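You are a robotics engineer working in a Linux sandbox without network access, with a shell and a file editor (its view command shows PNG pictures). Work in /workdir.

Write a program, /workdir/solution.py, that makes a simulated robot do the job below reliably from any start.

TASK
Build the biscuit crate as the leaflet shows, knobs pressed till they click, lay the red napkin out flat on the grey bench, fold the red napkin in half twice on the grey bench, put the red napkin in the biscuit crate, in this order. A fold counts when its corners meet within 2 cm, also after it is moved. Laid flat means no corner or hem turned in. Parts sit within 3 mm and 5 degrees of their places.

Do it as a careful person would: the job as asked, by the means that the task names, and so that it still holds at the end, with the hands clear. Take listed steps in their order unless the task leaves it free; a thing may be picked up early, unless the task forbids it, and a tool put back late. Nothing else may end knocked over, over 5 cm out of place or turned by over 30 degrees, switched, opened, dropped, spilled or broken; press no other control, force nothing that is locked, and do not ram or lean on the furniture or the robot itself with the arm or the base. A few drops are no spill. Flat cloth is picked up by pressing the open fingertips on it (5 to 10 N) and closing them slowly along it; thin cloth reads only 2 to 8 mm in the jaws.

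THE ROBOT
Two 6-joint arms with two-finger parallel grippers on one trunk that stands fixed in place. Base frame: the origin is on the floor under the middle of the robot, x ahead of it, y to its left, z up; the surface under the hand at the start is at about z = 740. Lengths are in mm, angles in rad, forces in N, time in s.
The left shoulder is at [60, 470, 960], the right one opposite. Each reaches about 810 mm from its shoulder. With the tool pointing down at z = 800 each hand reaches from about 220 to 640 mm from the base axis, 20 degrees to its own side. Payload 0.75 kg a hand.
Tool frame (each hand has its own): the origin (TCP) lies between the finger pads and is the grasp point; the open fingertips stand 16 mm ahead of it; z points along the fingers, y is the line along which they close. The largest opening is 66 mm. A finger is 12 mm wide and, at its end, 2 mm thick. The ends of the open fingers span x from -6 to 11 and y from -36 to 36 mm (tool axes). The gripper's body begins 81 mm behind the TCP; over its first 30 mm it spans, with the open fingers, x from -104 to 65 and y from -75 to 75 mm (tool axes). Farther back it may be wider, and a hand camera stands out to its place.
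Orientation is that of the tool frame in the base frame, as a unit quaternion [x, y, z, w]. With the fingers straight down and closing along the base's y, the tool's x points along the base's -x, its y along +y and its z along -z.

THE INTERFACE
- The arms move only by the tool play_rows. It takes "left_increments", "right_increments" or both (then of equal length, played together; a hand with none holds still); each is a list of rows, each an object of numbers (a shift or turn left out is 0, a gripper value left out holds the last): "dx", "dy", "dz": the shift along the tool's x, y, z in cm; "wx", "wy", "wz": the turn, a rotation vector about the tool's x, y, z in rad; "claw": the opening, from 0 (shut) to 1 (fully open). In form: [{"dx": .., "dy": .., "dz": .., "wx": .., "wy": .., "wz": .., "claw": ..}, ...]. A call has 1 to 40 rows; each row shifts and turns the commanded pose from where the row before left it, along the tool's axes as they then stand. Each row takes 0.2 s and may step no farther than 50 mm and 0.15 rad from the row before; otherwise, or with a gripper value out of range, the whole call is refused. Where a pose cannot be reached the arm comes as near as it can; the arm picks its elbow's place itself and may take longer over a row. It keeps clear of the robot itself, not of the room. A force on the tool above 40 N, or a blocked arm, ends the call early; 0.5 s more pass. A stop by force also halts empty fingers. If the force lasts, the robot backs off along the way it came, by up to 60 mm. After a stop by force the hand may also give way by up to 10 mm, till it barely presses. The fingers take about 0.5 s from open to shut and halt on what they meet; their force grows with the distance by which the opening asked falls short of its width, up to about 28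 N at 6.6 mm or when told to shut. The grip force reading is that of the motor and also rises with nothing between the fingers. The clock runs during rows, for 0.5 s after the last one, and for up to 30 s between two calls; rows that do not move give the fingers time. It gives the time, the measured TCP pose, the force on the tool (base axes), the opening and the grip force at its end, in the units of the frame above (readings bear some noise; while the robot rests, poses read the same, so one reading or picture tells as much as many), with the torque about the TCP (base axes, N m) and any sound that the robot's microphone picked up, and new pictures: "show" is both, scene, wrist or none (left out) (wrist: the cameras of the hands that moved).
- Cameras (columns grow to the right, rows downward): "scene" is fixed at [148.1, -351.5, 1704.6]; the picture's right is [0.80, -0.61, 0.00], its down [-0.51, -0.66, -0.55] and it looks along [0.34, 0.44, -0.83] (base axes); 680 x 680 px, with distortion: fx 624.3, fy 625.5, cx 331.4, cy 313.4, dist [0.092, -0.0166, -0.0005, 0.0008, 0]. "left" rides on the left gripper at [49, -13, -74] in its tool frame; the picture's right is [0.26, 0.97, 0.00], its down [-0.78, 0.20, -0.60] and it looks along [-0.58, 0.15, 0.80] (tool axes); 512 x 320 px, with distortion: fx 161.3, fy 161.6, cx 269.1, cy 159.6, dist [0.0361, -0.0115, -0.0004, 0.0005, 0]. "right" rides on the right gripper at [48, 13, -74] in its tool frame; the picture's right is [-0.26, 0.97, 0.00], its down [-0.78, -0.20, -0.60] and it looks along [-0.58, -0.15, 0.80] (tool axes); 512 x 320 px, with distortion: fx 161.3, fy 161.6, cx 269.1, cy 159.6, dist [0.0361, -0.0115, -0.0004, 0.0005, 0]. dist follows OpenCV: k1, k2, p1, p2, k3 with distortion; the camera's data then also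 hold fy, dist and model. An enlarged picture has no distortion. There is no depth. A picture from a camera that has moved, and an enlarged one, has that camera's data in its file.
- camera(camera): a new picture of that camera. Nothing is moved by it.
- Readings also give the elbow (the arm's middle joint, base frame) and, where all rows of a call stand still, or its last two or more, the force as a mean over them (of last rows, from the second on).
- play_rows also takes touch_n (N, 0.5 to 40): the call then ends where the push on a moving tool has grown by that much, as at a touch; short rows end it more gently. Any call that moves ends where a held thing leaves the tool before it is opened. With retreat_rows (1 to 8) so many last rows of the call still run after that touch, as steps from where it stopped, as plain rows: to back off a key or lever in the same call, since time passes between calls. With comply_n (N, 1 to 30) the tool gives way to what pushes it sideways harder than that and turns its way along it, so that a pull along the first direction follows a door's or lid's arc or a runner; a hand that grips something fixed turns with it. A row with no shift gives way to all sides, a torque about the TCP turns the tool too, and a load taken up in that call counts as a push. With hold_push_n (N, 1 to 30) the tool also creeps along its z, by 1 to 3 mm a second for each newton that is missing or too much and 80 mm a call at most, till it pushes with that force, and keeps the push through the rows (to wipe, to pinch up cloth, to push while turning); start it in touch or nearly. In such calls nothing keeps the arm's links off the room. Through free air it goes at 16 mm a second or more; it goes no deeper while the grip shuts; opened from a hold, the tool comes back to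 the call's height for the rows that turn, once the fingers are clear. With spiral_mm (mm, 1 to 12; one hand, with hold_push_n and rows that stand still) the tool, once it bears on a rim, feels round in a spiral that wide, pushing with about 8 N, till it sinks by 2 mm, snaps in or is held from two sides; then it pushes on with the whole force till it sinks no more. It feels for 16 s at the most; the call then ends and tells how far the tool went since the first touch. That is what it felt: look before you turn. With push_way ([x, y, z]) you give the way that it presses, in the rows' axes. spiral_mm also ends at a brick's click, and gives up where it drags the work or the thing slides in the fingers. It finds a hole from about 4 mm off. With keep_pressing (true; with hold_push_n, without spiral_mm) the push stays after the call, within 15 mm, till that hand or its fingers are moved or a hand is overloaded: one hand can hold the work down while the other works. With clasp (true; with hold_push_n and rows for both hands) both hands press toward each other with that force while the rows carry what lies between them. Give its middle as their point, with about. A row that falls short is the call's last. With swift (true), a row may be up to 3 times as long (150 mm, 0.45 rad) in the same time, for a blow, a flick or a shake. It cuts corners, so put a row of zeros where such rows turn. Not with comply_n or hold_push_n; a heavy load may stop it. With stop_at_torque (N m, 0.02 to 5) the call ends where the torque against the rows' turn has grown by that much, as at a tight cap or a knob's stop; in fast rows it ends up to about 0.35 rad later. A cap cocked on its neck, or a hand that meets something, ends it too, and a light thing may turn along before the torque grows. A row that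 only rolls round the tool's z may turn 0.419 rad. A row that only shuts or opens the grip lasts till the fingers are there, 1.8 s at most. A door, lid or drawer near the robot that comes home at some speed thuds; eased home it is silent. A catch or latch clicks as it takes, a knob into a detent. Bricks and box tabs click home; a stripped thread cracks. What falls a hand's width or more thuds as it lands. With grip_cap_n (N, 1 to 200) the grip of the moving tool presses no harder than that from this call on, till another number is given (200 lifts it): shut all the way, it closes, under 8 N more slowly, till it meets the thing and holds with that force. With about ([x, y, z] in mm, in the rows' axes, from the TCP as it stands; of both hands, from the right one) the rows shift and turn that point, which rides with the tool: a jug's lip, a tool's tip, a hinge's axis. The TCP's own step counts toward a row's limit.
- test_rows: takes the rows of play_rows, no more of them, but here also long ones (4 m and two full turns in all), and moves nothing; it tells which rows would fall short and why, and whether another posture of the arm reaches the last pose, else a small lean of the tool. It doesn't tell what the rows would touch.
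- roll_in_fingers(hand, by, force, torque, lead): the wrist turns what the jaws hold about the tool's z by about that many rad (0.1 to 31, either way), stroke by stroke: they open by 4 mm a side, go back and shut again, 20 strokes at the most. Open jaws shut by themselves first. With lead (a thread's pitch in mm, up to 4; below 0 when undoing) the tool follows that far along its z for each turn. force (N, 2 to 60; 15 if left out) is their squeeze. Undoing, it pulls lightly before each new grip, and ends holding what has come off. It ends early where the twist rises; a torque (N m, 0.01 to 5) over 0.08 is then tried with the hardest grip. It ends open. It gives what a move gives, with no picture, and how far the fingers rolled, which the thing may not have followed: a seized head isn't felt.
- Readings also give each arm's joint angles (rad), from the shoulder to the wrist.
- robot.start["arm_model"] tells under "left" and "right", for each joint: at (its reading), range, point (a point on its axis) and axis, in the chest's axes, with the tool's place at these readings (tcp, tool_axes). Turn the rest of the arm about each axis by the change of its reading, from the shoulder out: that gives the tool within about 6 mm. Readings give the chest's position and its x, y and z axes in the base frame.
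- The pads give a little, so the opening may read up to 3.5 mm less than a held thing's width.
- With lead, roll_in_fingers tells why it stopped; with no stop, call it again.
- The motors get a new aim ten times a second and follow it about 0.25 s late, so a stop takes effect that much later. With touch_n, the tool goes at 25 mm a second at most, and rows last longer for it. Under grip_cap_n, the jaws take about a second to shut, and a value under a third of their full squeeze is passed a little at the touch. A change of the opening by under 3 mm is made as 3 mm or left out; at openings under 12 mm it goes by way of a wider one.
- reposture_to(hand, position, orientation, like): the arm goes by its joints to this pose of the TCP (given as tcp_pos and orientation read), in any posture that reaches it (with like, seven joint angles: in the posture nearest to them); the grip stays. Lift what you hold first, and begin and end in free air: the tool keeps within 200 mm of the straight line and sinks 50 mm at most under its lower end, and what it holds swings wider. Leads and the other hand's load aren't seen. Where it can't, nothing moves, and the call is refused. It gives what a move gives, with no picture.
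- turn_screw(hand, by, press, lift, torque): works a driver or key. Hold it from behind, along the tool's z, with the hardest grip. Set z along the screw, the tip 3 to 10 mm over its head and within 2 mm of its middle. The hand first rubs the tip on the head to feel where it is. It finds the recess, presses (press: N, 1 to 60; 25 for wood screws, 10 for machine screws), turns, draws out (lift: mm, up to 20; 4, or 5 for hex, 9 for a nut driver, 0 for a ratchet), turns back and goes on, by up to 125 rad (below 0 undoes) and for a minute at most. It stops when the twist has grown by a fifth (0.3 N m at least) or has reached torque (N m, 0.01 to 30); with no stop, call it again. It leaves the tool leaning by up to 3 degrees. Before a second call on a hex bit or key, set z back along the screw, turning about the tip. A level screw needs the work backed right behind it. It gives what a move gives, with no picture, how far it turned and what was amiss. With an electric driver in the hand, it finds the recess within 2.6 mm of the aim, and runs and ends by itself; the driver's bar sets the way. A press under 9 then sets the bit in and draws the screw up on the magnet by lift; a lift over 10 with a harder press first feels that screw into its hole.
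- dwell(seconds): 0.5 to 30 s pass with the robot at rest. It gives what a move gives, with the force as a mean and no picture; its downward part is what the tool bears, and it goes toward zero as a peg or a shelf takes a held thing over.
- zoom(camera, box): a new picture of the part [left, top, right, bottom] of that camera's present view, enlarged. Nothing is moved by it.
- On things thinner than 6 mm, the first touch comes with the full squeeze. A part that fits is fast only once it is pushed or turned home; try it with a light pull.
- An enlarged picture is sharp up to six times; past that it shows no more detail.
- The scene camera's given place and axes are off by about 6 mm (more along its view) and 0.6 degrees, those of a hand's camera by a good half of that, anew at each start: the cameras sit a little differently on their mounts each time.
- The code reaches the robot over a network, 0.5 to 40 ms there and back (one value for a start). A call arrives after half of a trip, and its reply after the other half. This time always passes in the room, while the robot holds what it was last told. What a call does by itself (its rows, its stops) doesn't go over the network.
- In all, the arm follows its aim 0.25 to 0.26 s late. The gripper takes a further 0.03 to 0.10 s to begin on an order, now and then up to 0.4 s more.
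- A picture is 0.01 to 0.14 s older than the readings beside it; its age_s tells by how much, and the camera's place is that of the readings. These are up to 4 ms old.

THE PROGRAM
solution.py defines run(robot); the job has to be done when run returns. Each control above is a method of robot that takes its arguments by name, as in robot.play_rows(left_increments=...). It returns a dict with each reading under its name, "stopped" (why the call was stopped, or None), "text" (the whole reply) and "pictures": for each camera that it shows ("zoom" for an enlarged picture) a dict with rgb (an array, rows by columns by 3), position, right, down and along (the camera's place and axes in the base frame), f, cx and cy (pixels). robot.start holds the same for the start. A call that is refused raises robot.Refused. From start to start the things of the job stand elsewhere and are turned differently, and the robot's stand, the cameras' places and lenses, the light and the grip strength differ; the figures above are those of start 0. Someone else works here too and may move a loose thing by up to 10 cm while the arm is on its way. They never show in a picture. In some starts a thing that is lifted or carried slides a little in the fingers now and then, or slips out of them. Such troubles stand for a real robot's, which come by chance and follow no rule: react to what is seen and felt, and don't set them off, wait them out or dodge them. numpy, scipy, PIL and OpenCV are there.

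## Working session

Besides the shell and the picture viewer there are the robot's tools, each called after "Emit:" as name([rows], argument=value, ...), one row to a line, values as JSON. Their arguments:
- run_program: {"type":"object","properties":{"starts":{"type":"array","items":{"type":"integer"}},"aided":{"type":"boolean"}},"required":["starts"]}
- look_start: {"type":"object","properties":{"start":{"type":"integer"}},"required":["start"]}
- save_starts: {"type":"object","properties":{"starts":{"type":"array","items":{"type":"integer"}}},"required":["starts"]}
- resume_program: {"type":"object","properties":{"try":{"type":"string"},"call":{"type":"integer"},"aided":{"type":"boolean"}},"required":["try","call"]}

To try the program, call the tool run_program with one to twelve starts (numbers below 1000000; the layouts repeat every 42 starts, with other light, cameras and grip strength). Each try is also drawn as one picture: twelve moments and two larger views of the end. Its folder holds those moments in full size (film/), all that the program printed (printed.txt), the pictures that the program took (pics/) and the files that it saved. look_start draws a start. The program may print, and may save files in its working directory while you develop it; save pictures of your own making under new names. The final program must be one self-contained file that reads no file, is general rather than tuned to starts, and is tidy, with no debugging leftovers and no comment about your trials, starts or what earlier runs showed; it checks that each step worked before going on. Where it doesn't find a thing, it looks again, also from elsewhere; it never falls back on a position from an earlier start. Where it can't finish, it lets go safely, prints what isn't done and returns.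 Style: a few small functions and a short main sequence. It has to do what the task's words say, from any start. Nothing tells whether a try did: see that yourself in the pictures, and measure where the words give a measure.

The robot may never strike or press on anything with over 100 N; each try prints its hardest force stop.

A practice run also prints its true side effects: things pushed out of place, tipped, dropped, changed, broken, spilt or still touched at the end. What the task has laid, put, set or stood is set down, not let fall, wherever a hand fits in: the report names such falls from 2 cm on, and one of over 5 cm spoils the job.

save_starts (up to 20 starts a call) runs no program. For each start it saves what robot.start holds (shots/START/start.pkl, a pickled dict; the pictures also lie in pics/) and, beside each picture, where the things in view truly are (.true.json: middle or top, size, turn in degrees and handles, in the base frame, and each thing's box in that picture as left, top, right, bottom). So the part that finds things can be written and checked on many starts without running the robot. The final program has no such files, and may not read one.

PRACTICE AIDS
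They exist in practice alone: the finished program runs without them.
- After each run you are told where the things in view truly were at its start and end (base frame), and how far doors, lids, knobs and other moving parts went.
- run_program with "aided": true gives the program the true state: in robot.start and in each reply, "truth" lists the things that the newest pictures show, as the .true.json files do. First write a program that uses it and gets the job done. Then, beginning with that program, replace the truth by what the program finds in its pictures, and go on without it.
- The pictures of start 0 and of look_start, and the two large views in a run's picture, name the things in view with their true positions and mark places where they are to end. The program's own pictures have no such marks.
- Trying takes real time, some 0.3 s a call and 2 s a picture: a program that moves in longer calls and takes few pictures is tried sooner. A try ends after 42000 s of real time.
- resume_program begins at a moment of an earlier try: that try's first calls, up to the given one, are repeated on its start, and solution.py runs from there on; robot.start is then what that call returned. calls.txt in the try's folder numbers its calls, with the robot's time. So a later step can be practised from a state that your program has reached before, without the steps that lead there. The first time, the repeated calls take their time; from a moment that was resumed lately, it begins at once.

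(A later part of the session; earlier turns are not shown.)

View /workdir/tmp/m.jpg

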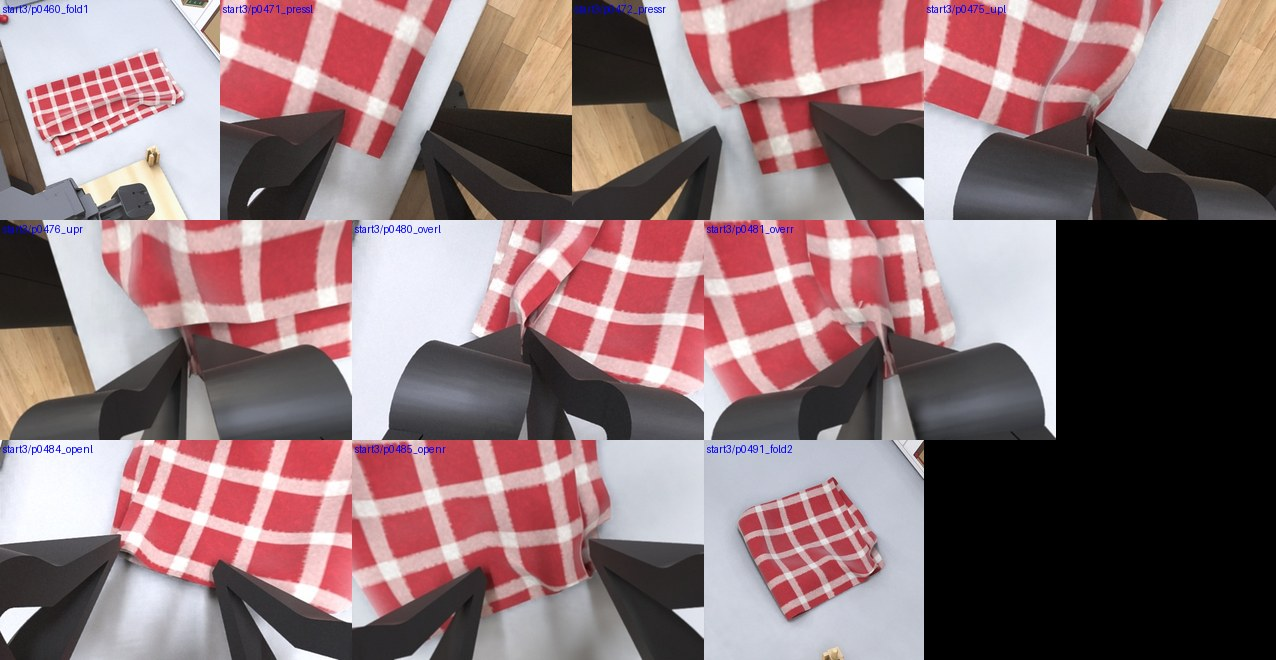

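```bash
cd /workdir && ls && ls lib exp && wc -l lib/*.py && cat mk.sh
```

```text
exp
exp0.py
fake.py
last.sh
lib
lib_v1
lib_v2
lib_v3
lib_v4
lib_v5
lib_v6
load.py
mk.sh
montage.py
pics
runs
shots
show.py
solution.py
start0
t1.py
t10.py
t11.py
t12.py
t13.py
t14.py
t15.py
t16.py
t17.py
t18.py
t19.py
t2.py
t20.py
t21.py
t22.py
t23.py
t24.py
t3.py
t4.py
t5.py
t6.py
t7.py
t8.py
t9.py
tmp
exp:
cl.py
cl2.py
e1.py
e10.py
e2.py
e3.py
e4.py
e5.py
e6.py
e7.py
e8.py
e9.py
f1.py
f2.py
fp.py
fs.py
ft.py
g1.py
n1.py
n10.py
n11.py
n12.py
n13.py
n14.py
n2.py
n3.py
n4.py
n5.py
n6.py
n7.py
n8.py
n9.py
prelude.py
r1.py
r2.py
r3.py
r4.py
z.py
z1.py
z2.py
z3.py

lib:
a_geom.py
base0.py
c_eye.py
d_shape.py
dev.py
e_fit.py
f_parts.py
g_arm.py
h_cell.py
i_find.py
j_crate.py
k_knobs.py
l_napkin.py
m_hold.py
n_flat.py
   80 lib/a_geom.py
   38 lib/base0.py
   83 lib/c_eye.py
   65 lib/d_shape.py
   97 lib/dev.py
  178 lib/e_fit.py
   35 lib/f_parts.py
  234 lib/g_arm.py
   80 lib/h_cell.py
   28 lib/i_find.py
  209 lib/j_crate.py
  298 lib/k_knobs.py
  145 lib/l_napkin.py
  173 lib/m_hold.py
  155 lib/n_flat.py
 1898 total
#!/bin/bash
# usage: mk.sh exp-file
cd /workdir; cat lib/[a-z]_*.py lib/dev.py "$@" > solution.py; python3 -c "import ast;ast.parse(open('solution.py').read())"
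```

```bash
cd /workdir && cat lib/a_geom.py lib/c_eye.py lib/g_arm.py lib/h_cell.py
```

```text
import itertools

import cv2
import numpy as np
from scipy import ndimage
from scipy.linalg import block_diag
from scipy.optimize import least_squares
from scipy.spatial import ConvexHull
from scipy.spatial.transform import Rotation

BENCH = 740.0          # height of the bench top
TIP = 16.0             # the fingertips stand this far ahead of the TCP
OPENING = 66.0
X, Y, Z = np.eye(3)


class Failed(Exception):
    """A step did not work."""


# ---------------------------------------------------------------- geometry

def unit(v):
    v = np.asarray(v, float)
    return v / (np.linalg.norm(v, axis=-1, keepdims=True) + 1e-12)


def rotation(vector):
    return cv2.Rodrigues(np.asarray(vector, float))[0]


def turn(axis, degrees):
    return rotation(unit(axis) * np.radians(degrees))


def frame(p=(0, 0, 0), R=None):
    T = np.eye(4)
    T[:3, 3] = p
    if R is not None:
        T[:3, :3] = R
    return T


def inv(T):
    return frame(-T[:3, :3].T @ T[:3, 3], T[:3, :3].T)


def apply(T, points):
    return np.asarray(points, float) @ T[:3, :3].T + T[:3, 3]


def shifted(T, by):
    return frame(T[:3, 3] + by, T[:3, :3])


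def nudged(T, step):
    """T shifted by step[:3] and turned about its own origin by step[3:], both in base axes."""
    return frame(T[:3, 3] + step[:3], rotation(step[3:]) @ T[:3, :3])


def gap(A, B):
    """The step with which nudged() takes A to B."""
    return np.r_[B[:3, 3] - A[:3, 3], Rotation.from_matrix(B[:3, :3] @ A[:3, :3].T).as_rotvec()]


def heading(v):
    return float(np.degrees(np.arctan2(v[1], v[0])))


def wrap(degrees, period=360.0):
    return (degrees + period / 2) % period - period / 2


def level(degrees):
    return turn(Z, degrees)[:, 0]


def pointing_down(yaw=0.0, lean=0.0, toward=0.0):
    """Tool axes with the fingers down, turned by yaw, then leaning so that they point toward a heading."""
    return turn(np.cross(level(toward), Z), lean) @ turn(Z, yaw) @ np.diag([-1.0, 1.0, -1.0])


# ---------------------------------------------------------------- cameras

def ramp(values, low, high):
    return np.clip((values - low) / (high - low), 0, 1)


class Picture:
    """A picture and the pose of its camera (eye: x to the right, y down, z along the view)."""

    def __init__(self, data, white=(1.0, 1.0, 1.0)):
        self.rgb, self.white = np.asarray(data["rgb"]), white
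        self.f, self.centre = float(data["f"]), np.array([data["cx"], data["cy"]], float)
        axes = np.column_stack([data["right"], data["down"], data["along"]])
        self.eye = frame(data["position"], Rotation.from_matrix(axes).as_matrix())
        self.size = np.array(self.rgb.shape[1::-1])
        self.smooth = cv2.GaussianBlur(self.rgb.astype(np.float32), (0, 0), 0.8)
        logs = np.log(self.smooth / np.float32(white) + 4)
        self.redness, self.warmth = logs[..., 0] - logs[..., 1], logs[..., 0] - logs[..., 2]
        self.known = {}

    def likeness(self, colour):
        """For each pixel, from 0 to 1, how much it looks like a part of this colour."""
        if colour not in self.known:
            red, warm, light = self.redness, self.warmth, self.smooth.max(2)
            self.known[colour] = {
                "red": lambda: ramp(red, 0.35, 0.6) * ramp(warm - red, 0.35, 0.2),
                "pink": lambda: ramp(red, 0.06, 0.14) * ramp(warm - red, 0.3, 0.2),
                "green": lambda: ramp(-red, 0.12, 0.3),
                "wood": lambda: ramp(warm, 0.12, 0.28) * ramp(red, 0.45, 0.33) * ramp(red, -0.05, 0.0),
                "cream": lambda: ramp(warm, 0.04, 0.12) * ramp(warm, 0.5, 0.32) * ramp(red, 0.17, 0.09) * ramp(red, -0.1, -0.04),
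                "brown": lambda: ramp(red, 0.17, 0.28) * ramp(red, 0.75, 0.6) * ramp(warm - red, 0.03, 0.1),
                "robot": lambda: ramp(light, 70, 45) * ramp(np.abs(warm) + np.abs(red), 0.3, 0.15),
            }[colour]().astype(np.float32)
        return self.known[colour]

    def project(self, points, eye):
        local = apply(inv(eye), points)
        return self.centre + self.f * local[..., :2] / np.maximum(local[..., 2:], 1.0)

    def rays(self, pixels, eye):
        flat = (np.asarray(pixels, float) - self.centre) / self.f
        return unit(np.concatenate([flat, np.ones_like(flat[..., :1])], -1)) @ eye[:3, :3].T

    def on_level(self, pixels, eye, height):
        """Where the rays through the pixels meet a level plane."""
        rays = self.rays(pixels, eye)
        return eye[:3, 3] + rays * ((height - eye[2, 3]) / np.minimum(rays[..., 2:], -1e-3))

    def bench_colour(self):
        """The colour cast, taken from the grey bench."""
        grid = np.mgrid[:self.size[0]:4, :self.size[1]:4].reshape(2, -1).T
        spots, at = self.on_level(grid, self.eye, BENCH), (grid[:, 1], grid[:, 0])
        grey = (np.abs(self.redness[at]) < 0.15) & (np.abs(self.warmth[at] - 0.05) < 0.25) & (self.smooth[at].min(1) > 75)
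        on_bench = grey & np.all(np.abs(spots[:, :2] - [620, 50]) < [330, 520], axis=1)
        colours = self.smooth[at][on_bench if on_bench.sum() > 100 else grey]
        return np.median(colours / colours[:, 1:2], axis=0)


class Camera:
    """One of the three cameras; it takes enlarged pictures, which have no distortion."""

    def __init__(self, robot, name):
        data = robot.start["pictures"][name]
        self.robot, self.name, self.dist = robot, name, data.get("dist", [0, 0])
        self.first = Picture(data)
        self.white = self.first.bench_colour()

    def shoot(self, box=None):
        box = (0, 0, *self.first.size) if box is None else box
        return Picture(self.robot.zoom(camera=self.name, box=[int(v) for v in box])["pictures"]["zoom"], self.white)

    def box_round(self, points, eye, margin=0.15):
        """The box in the camera's view, of the view's own shape, that holds the points."""
        local, size = apply(inv(eye), points), self.first.size
        flat = local[:, :2] / np.maximum(local[:, 2:], 1.0)
        r2 = np.minimum((flat ** 2).sum(1, keepdims=True), 4)
        pixels = self.first.centre + self.first.f * flat * (1 + self.dist[0] * r2 + self.dist[1] * r2 ** 2)
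        pixels = np.clip(pixels, 0, size)
        half = np.clip((np.ptp(pixels, axis=0) / size).max() * (1 + 2 * margin), 1 / 6.5, 1) * size / 2
        middle = np.clip((pixels.min(0) + pixels.max(0)) / 2, half, size - half)
        return np.r_[middle - half, middle + half].round()


# ---------------------------------------------------------------- arms

UPPER, FOREARM, HAND, ELBOW_OFFSET = 305.85, 300.0, 199.8, 0.196
FLANGE = np.array([[0.0, 0, 1], [0, 1, 0], [-1, 0, 0]])
LIMITS = np.array([[-2.9, 2.9], [-1.7, 1.19], [0.5, 2.9], [-2.9, 2.9], [-1.65, 2.05], [-2.9, 2.9]])
EASY = np.array([0, 0, 0, 0, 1.0, 0])
STIFFNESS = np.array([200, 200, 200, 60, 60, 60]) * 1e3      # N mm / rad
HAND_BOXES = (((-26, 26), (-79, 79), (-98, -70)), ((20, 69), (-35, 35), (-95, -64)),      # the hand's body in tool axes, with a margin
              ((-122, -22), (-28, 28), (-140, -88)), ((-45, 45), (-45, 45), (-250, -98)))
HAND_CORNERS = np.vstack([block(*box) for box in HAND_BOXES])


def links(q):
    """Elbow, wrist and tool pose at the joint angles q, from the shoulder."""
    waist = rotation(q[0] * Z)
    fore = waist @ rotation((q[1] + q[2] - np.pi / 2) * Y) @ rotation(q[3] * X)
    R = fore @ rotation(q[4] * Y) @ rotation(q[5] * X) @ FLANGE
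    elbow = UPPER * waist @ [np.sin(q[1] + ELBOW_OFFSET), 0, np.cos(q[1] + ELBOW_OFFSET)]
    wrist = elbow + FOREARM * fore[:, 0]
    return elbow, wrist, frame(wrist + HAND * R[:, 2], R)


def angles(T, near):
    """Joint angles for a tool pose (from the shoulder), the wrist's as near as can be to `near`."""
    w = T[:3, 3] - HAND * T[:3, 2]
    span = np.linalg.norm(w)
    bend = np.arccos(np.clip((span ** 2 - UPPER ** 2 - FOREARM ** 2) / (2 * UPPER * FOREARM), -1, 1))
    q = [np.arctan2(w[1], w[0]),
         np.arccos(w[2] / span) - np.arctan2(FOREARM * np.sin(bend), UPPER + FOREARM * np.cos(bend)) - ELBOW_OFFSET,
         bend + ELBOW_OFFSET]
    rest = (rotation(q[0] * Z) @ rotation((q[1] + q[2] - np.pi / 2) * Y)).T @ T[:3, :3] @ FLANGE.T
    a, b, c = np.arctan2(rest[1, 0], -rest[2, 0]), np.arccos(np.clip(rest[0, 0], -1, 1)), np.arctan2(rest[0, 1], rest[0, 2])
    wrists = [near[3:] + wrap(np.array(v) - near[3:], 2 * np.pi) for v in ((a, b, c), (a + np.pi, -b, c + np.pi))]
    return np.r_[q, min(wrists, key=lambda v: np.abs(v - near[3:]) @ [1, 1, 0.3])]


def lags(q):
    """How far friction and weight hold each joint back while its reading rises, and while it falls."""
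    lifting = 0.65 + 0.004 * np.hypot(*links(q)[1][:2])
    return np.radians([[-0.12, 0.25, 0.0, -0.15, -0.25, -0.15], [0.12, lifting, 0.7, 0.15, 0.25, 0.15]])


def line(start, *stops, step=25.0):
    """Poses along straight lines from the start through the stops."""
    path = [start]
    for T in stops:
        A, d = path[-1], gap(path[-1], T)
        n = int(np.ceil(max(np.linalg.norm(d[:3]) / step, np.linalg.norm(d[3:]) / min(0.1, step / 150), 0.5)))
        path += [nudged(A, d * (i + 1) / n) for i in range(n)]
    return path[1:]


class Arm:
    """One arm. pose is where the tool truly is, goal where it was last sent, aim what the motors were told for that."""

    def __init__(self, robot, side):
        self.robot, self.side, self.camera = robot, side, Camera(robot, side)
        self.signs = np.array([-1, 1, 1, -1, 1, -1]) if side == "left" else np.ones(6)
        self.shoulder = np.add(robot.start["chest position"], robot.start["arm_model"][side]["point"][1])
        self.errors = np.zeros(15)       # of the joints' zeros, of the shoulder's place, and of the camera's mount
        self.sightings, self.clicks = [], 0
        self.read(robot.start)
        self.goal, self.q, self.aim, self.way = self.pose, self.joints, self.told(self.joints), np.ones(6)
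        self.at, self.trim = self.joints, np.zeros(6)
        self.wall = 618.0                # the room's left wall lies beyond this
        self.mount = inv(self.aim) @ self.camera.first.eye

    def read(self, reply):
        get = lambda name: np.array(reply[f"{self.side}_{name}"], float)
        told = frame(get("tcp_pos") - self.shoulder, Rotation.from_quat(get("orientation")).as_matrix())
        self.joints = angles(told, np.delete(get("joint angles"), 2) * self.signs)
        self.width, self.force = float(get("width")), get("wrist_force")
        self.stopped = reply["stopped"]
        self.clicks += any(line.startswith("heard") and ("snap" in line or "click" in line) for line in reply["text"].splitlines())
        self.torque = get("torque"); self.squeeze = float(get("grasp_force"))

    @property
    def pose(self):
        return self.forward(self.joints, self.errors)

    def told(self, q):
        return shifted(links(q)[2], self.shoulder)

    def forward(self, q, errors):
        return shifted(links(q + errors[:6])[2], self.shoulder + errors[6:9])

    def posture(self, T, near=EASY):
        """The joint readings at which the tool truly is at T; None where it is out of reach."""
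        q = angles(shifted(T, -self.shoulder - self.errors[6:9]), near) - self.errors[:6]
        clear = (HAND_CORNERS @ T[1, :3]).max() + T[1, 3] < self.wall
        return q if clear and np.all(q > LIMITS[:, 0]) and np.all(q < LIMITS[:, 1]) else None

    def postures(self, path, q):
        """The joint readings along a path that begins next to q; None where the arm cannot follow it."""
        found = [q]
        for T in path:
            found.append(self.posture(T, found[-1]))
            if found[-1] is None or np.abs(found[-1] - found[-2]).max() > 0.6:
                return None
        return found[1:]

    # the camera on the hand

    def joints_of(self, picture):
        return angles(shifted(picture.eye @ inv(self.mount), -self.shoulder), self.joints)

    def eye(self, q, errors=None):
        errors = self.errors if errors is None else errors
        return self.forward(q, errors) @ nudged(self.mount, errors[9:])

    def learn(self, q, eye):
        """Takes in where the camera was found to be at these joint readings, and works out the arm's errors anew."""
        noise = eye.doubt + np.diag(np.repeat([0.3, 0.001], 3)) ** 2
        self.sightings.append((q, eye.T, np.linalg.cholesky(np.linalg.inv(noise)).T))
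        usual = np.r_[np.radians([1, 0.7, 0.7, 3, 3, 3]), 5, 5, 3, 4, 4, 4, np.radians([0.35] * 3)]
        misses = lambda x: np.concatenate([x] + [w @ gap(self.eye(q, x * usual), T) for q, T, w in self.sightings])
        self.errors = least_squares(misses, self.errors / usual, loss="soft_l1", f_scale=3).x * usual

    # moving

    def aim_for(self, q, lead=True):
        """What to tell the motors for these readings."""
        if lead:
            moves = np.abs(q - self.at) > 0.0015
            self.way, self.at = np.where(moves, np.sign(q - self.at), self.way), np.where(moves, q, self.at)
        self.q = q
        return self.told(q - np.where(self.way > 0, *lags(q)) + self.trim)

    def aims(self, path, lead):
        postures = self.postures(path, self.q)
        if postures is None:
            raise Failed(f"the {self.side} arm cannot reach {path[-1][:3, 3].round()}")
        return [self.aim] + [self.aim_for(q, lead) for q in postures]

    def took(self, reply, path, aims, exact):
        """Notes a reply. After a stop, or a push that the robot made by itself, the aim is about where the tool is."""
        self.read(reply)
        self.goal, self.aim = path[-1], aims[-1]
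        if self.stopped or not exact:
            self.goal, self.q, self.aim, self.trim = self.pose, self.joints, self.told(self.joints - lags(self.joints).mean(0)), np.zeros(6)
        self.at = np.where(np.abs(self.joints - self.at) > 0.009, self.joints, self.at)

    def play(self, path, width=None, lead=True, **options):
        return play({self: path}, width, lead, **options)

    def move(self, *stops, step=25.0, rest=0, **options):
        path = line(self.goal, *stops, step=step)
        return self.play(path + path[-1:] * rest, **options)

    def grip(self, width, rows=3, **options):
        self.play([self.goal] * rows, width, **options)

    def settle(self):
        """Reads the arm anew, and from now on allows for what its joints have fallen short by."""
        self.read(self.robot.dwell(seconds=0.5))
        self.trim += 0.5 * np.clip(self.q - self.joints, -0.008, 0.008)

    def relax(self, rows=2):
        """Stops pushing on whatever the tool touches."""
        self.play(line(self.goal, self.pose, step=6) + [self.pose] * rows, lead=False)

    def leaning(self, force):
        """The aim at which the tool, which rests on something, pushes on it with this force."""
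        slopes = np.array([gap(links(self.q)[2], links(self.q + 1e-4 * d)[2])[:3] / 1e-4 for d in np.eye(6)])
        self.trim = slopes @ force / STIFFNESS
        return self.aim_for(self.q, False)

    def lean_on(self, force):
        aims = [self.aim] + line(self.aim, self.leaning(force), step=2.5)
        return send({self: [self.goal]}, {self: aims + aims[-1:]})

    def rise(self, height, **options):
        self.move(shifted(self.goal, max(height - self.goal[2, 3], 0) * Z), **options)

    def off_wall(self, T, q):
        """A pose next to T with room for the hand to turn, and its posture; None if T has that room."""
        short = max(T[1, 3], (T[:3, 3] - HAND * T[:3, 2])[1]) + 135 - self.wall
        postures = self.postures(line(T, shifted(T, -short * Y)), q) if short > 0 else None
        return postures and (shifted(T, -short * Y), postures[-1])

    def swing(self, T, q=None):
        """Goes to T by the joints, through free air."""
        q = self.posture(T) if q is None else q
        if q is None:
            raise Failed(f"the {self.side} arm cannot reach {T[:3, 3].round()}")
        leaving, coming = self.off_wall(self.goal, self.q), self.off_wall(T, q)
        if leaving:
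            self.move(leaving[0])
        self.reposture(*(coming or (T, q)))
        if coming:
            self.move(T)

    def reposture(self, T, q, splits=2):
        """One move by the joints, or several where the robot finds no way at once."""
        self.trim = np.zeros(6)
        aim = self.aim_for(q)
        try:
            self.took(self.robot.reposture_to(
                hand=self.side, position=aim[:3, 3].tolist(), orientation=Rotation.from_matrix(aim[:3, :3]).as_quat().tolist(),
                like=np.insert(q * self.signs, 2, 0).tolist()), [T], [aim], True)
        except self.robot.Refused:
            log('   REFUSED swing', self.side, self.joints, q)
            if not splits:
                raise Failed(f"the {self.side} arm finds no way to {T[:3, 3].round()}")
            self.at, middle = self.joints, (self.joints + q) / 2 - [0, 0.12, 0, 0, 0, 0]
            self.reposture(self.forward(middle, self.errors), middle, splits - 1)
            self.reposture(T, q, splits - 1)


def play(paths, width=None, lead=True, **options):
    """Plays a path for one arm, or equally long ones for both. True if it ran to its end."""
    return send(paths, {arm: arm.aims(path, lead) for arm, path in paths.items()}, width, **options)


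def send(paths, aims, width=None, **options):
    count = len(next(iter(aims.values()))) - 1
    rows = {arm: [] for arm in paths}
    for i, opening in enumerate(np.broadcast_to(width, count)):
        steps = {arm: gap(poses[i], poses[i + 1]) for arm, poses in aims.items()}
        parts = int(max(max(np.linalg.norm(d[:3]) / 48, np.linalg.norm(d[3:]) / 0.145) for d in steps.values())) + 1
        for (arm, d), k in itertools.product(steps.items(), range(parts)):
            axes = nudged(aims[arm][i], d * k / parts)[:3, :3]
            row = dict(zip(("dx", "dy", "dz", "wx", "wy", "wz"), (np.r_[d[:3] @ axes / 10, d[3:] @ axes] / parts).tolist()))
            rows[arm].append(row if opening is None else dict(row, claw=float(opening) / OPENING))
    first = next(iter(paths))
    for i in range(0, len(rows[first]), 40):
        reply = first.robot.play_rows(**{arm.side + "_increments": rows[arm][i:i + 40] for arm in paths}, **options)
        if reply["stopped"]:
            break
    for arm, path in paths.items():
        arm.took(reply, path, aims[arm], "hold_push_n" not in options)
    return not reply["stopped"]


# ---------------------------------------------------------------- looking

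CLOSE = (3, 1.5, 0.8, 0.6)               # how far (mm) the rounds of a fit look for an edge
NEAR = (8, 5) + CLOSE
FAR = (30, 20, 12) + NEAR


class Cell:
    """The robot, and what is known of the things on the bench."""

    def __init__(self, robot):
        self.robot = robot
        self.arms = self.left, self.right = Arm(robot, "left"), Arm(robot, "right")
        self.scene = Camera(robot, "scene")
        self.scene_eye = self.scene.first.eye
        self.things, self.base, self.rack = [], None, None
        self.watcher = self.right        # the arm whose camera is on the crate
        self.chance = np.random.default_rng(0)     # varies the way of a renewed attempt
        self.built = {}                  # the parts on the base, each with its place in the base's frame

    def place_crate(self, T):
        self.base.T = T
        for part, place in self.built.items():
            part.T = T @ place

    def views(self, regions, arms=(), scene=True, trust=1.0):
        """Enlarged pictures of each region (a set of points), each with a Guess of its camera."""
        views = []
        if scene:
            eye = Guess(self.scene_eye, None, 0.3 * trust, 0.02 * trust)
            views += [(self.scene.shoot(self.scene.box_round(points, eye.T)), eye) for points in regions]
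        for arm in arms:
            pictures = [arm.camera.shoot(arm.camera.box_round(points, arm.eye(arm.joints))) for points in regions]
            eye = Guess(arm.eye(arm.joints_of(pictures[len(pictures) // 2])), None, trust, 0.15 * trust)
            views += [(picture, eye) for picture in pictures]
        return views

    def fit(self, views, things, reaches=NEAR):
        fit(views, things, [t for t in self.things if t not in things], reaches)


def aimed(arm, target, distance, bearing, elevation, roll=0.0, off=25.0):
    """The tool pose from which the hand's camera sees the target clear of the fingers."""
    sight = -(np.cos(np.radians(elevation)) * level(bearing) + np.sin(np.radians(elevation)) * Z)
    right = unit(np.cross(Z, sight))
    axes = np.column_stack([right, np.cross(sight, right), sight]) @ turn(Z, roll) @ turn(X, -off)
    return frame(target - distance * sight, axes) @ inv(arm.mount)


def park(*arms):
    for arm in arms:
        T = frame([250, 470 if arm.side == "left" else -450, 1020], pointing_down())
        if not np.allclose(arm.goal, T):
            arm.swing(T)


def calibrate(cell, arm, base):
    """Finds the errors of an arm's readings by looking at the crate's base from several sides."""
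    side = 1 if arm.side == "left" else -1
    for distance, turned, elevation, roll in ((300, 0, 55, 0), (260, 35, 65, 50), (300, -30, 45, -40), (240, 20, 80, -50),
                                              (360, 30, 40, 10), (260, -15, 60, 60), (330, 0, 70, 0)):
        target = base.T[:3, 3] + 30 * Z
        T = aimed(arm, target, distance, heading(arm.shoulder - target) + side * turned, elevation, side * roll)
        if arm.posture(T) is None:
            continue
        arm.swing(T)
        arm.grip(OPENING, 1)
        base.expect(base.T)
        picture = arm.camera.shoot()
        eye = Guess(arm.eye(arm.joints_of(picture)), None, 10, 4)
        cell.fit([(picture, eye)], [base], (30,) + FAR)
        pictures = [arm.camera.shoot(arm.camera.box_round(apply(base.T, block(xs, ys, [0, 80])), eye.T, 0))
                    for xs in ((-140, -40), (40, 140)) for ys in ((-140, -40), (40, 140))]
        cell.fit([(picture, eye) for picture in pictures], [base], CLOSE)
        log('cal', arm.side, base.matched, base.seen, gap(eye.prior, eye.T)[:3], np.degrees(gap(eye.prior, eye.T)[3:]))
        if base.share > 0.45:
            arm.learn(arm.joints_of(pictures[2]), eye)
    log('errors', np.degrees(arm.errors[:6]), arm.errors[6:12])
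```

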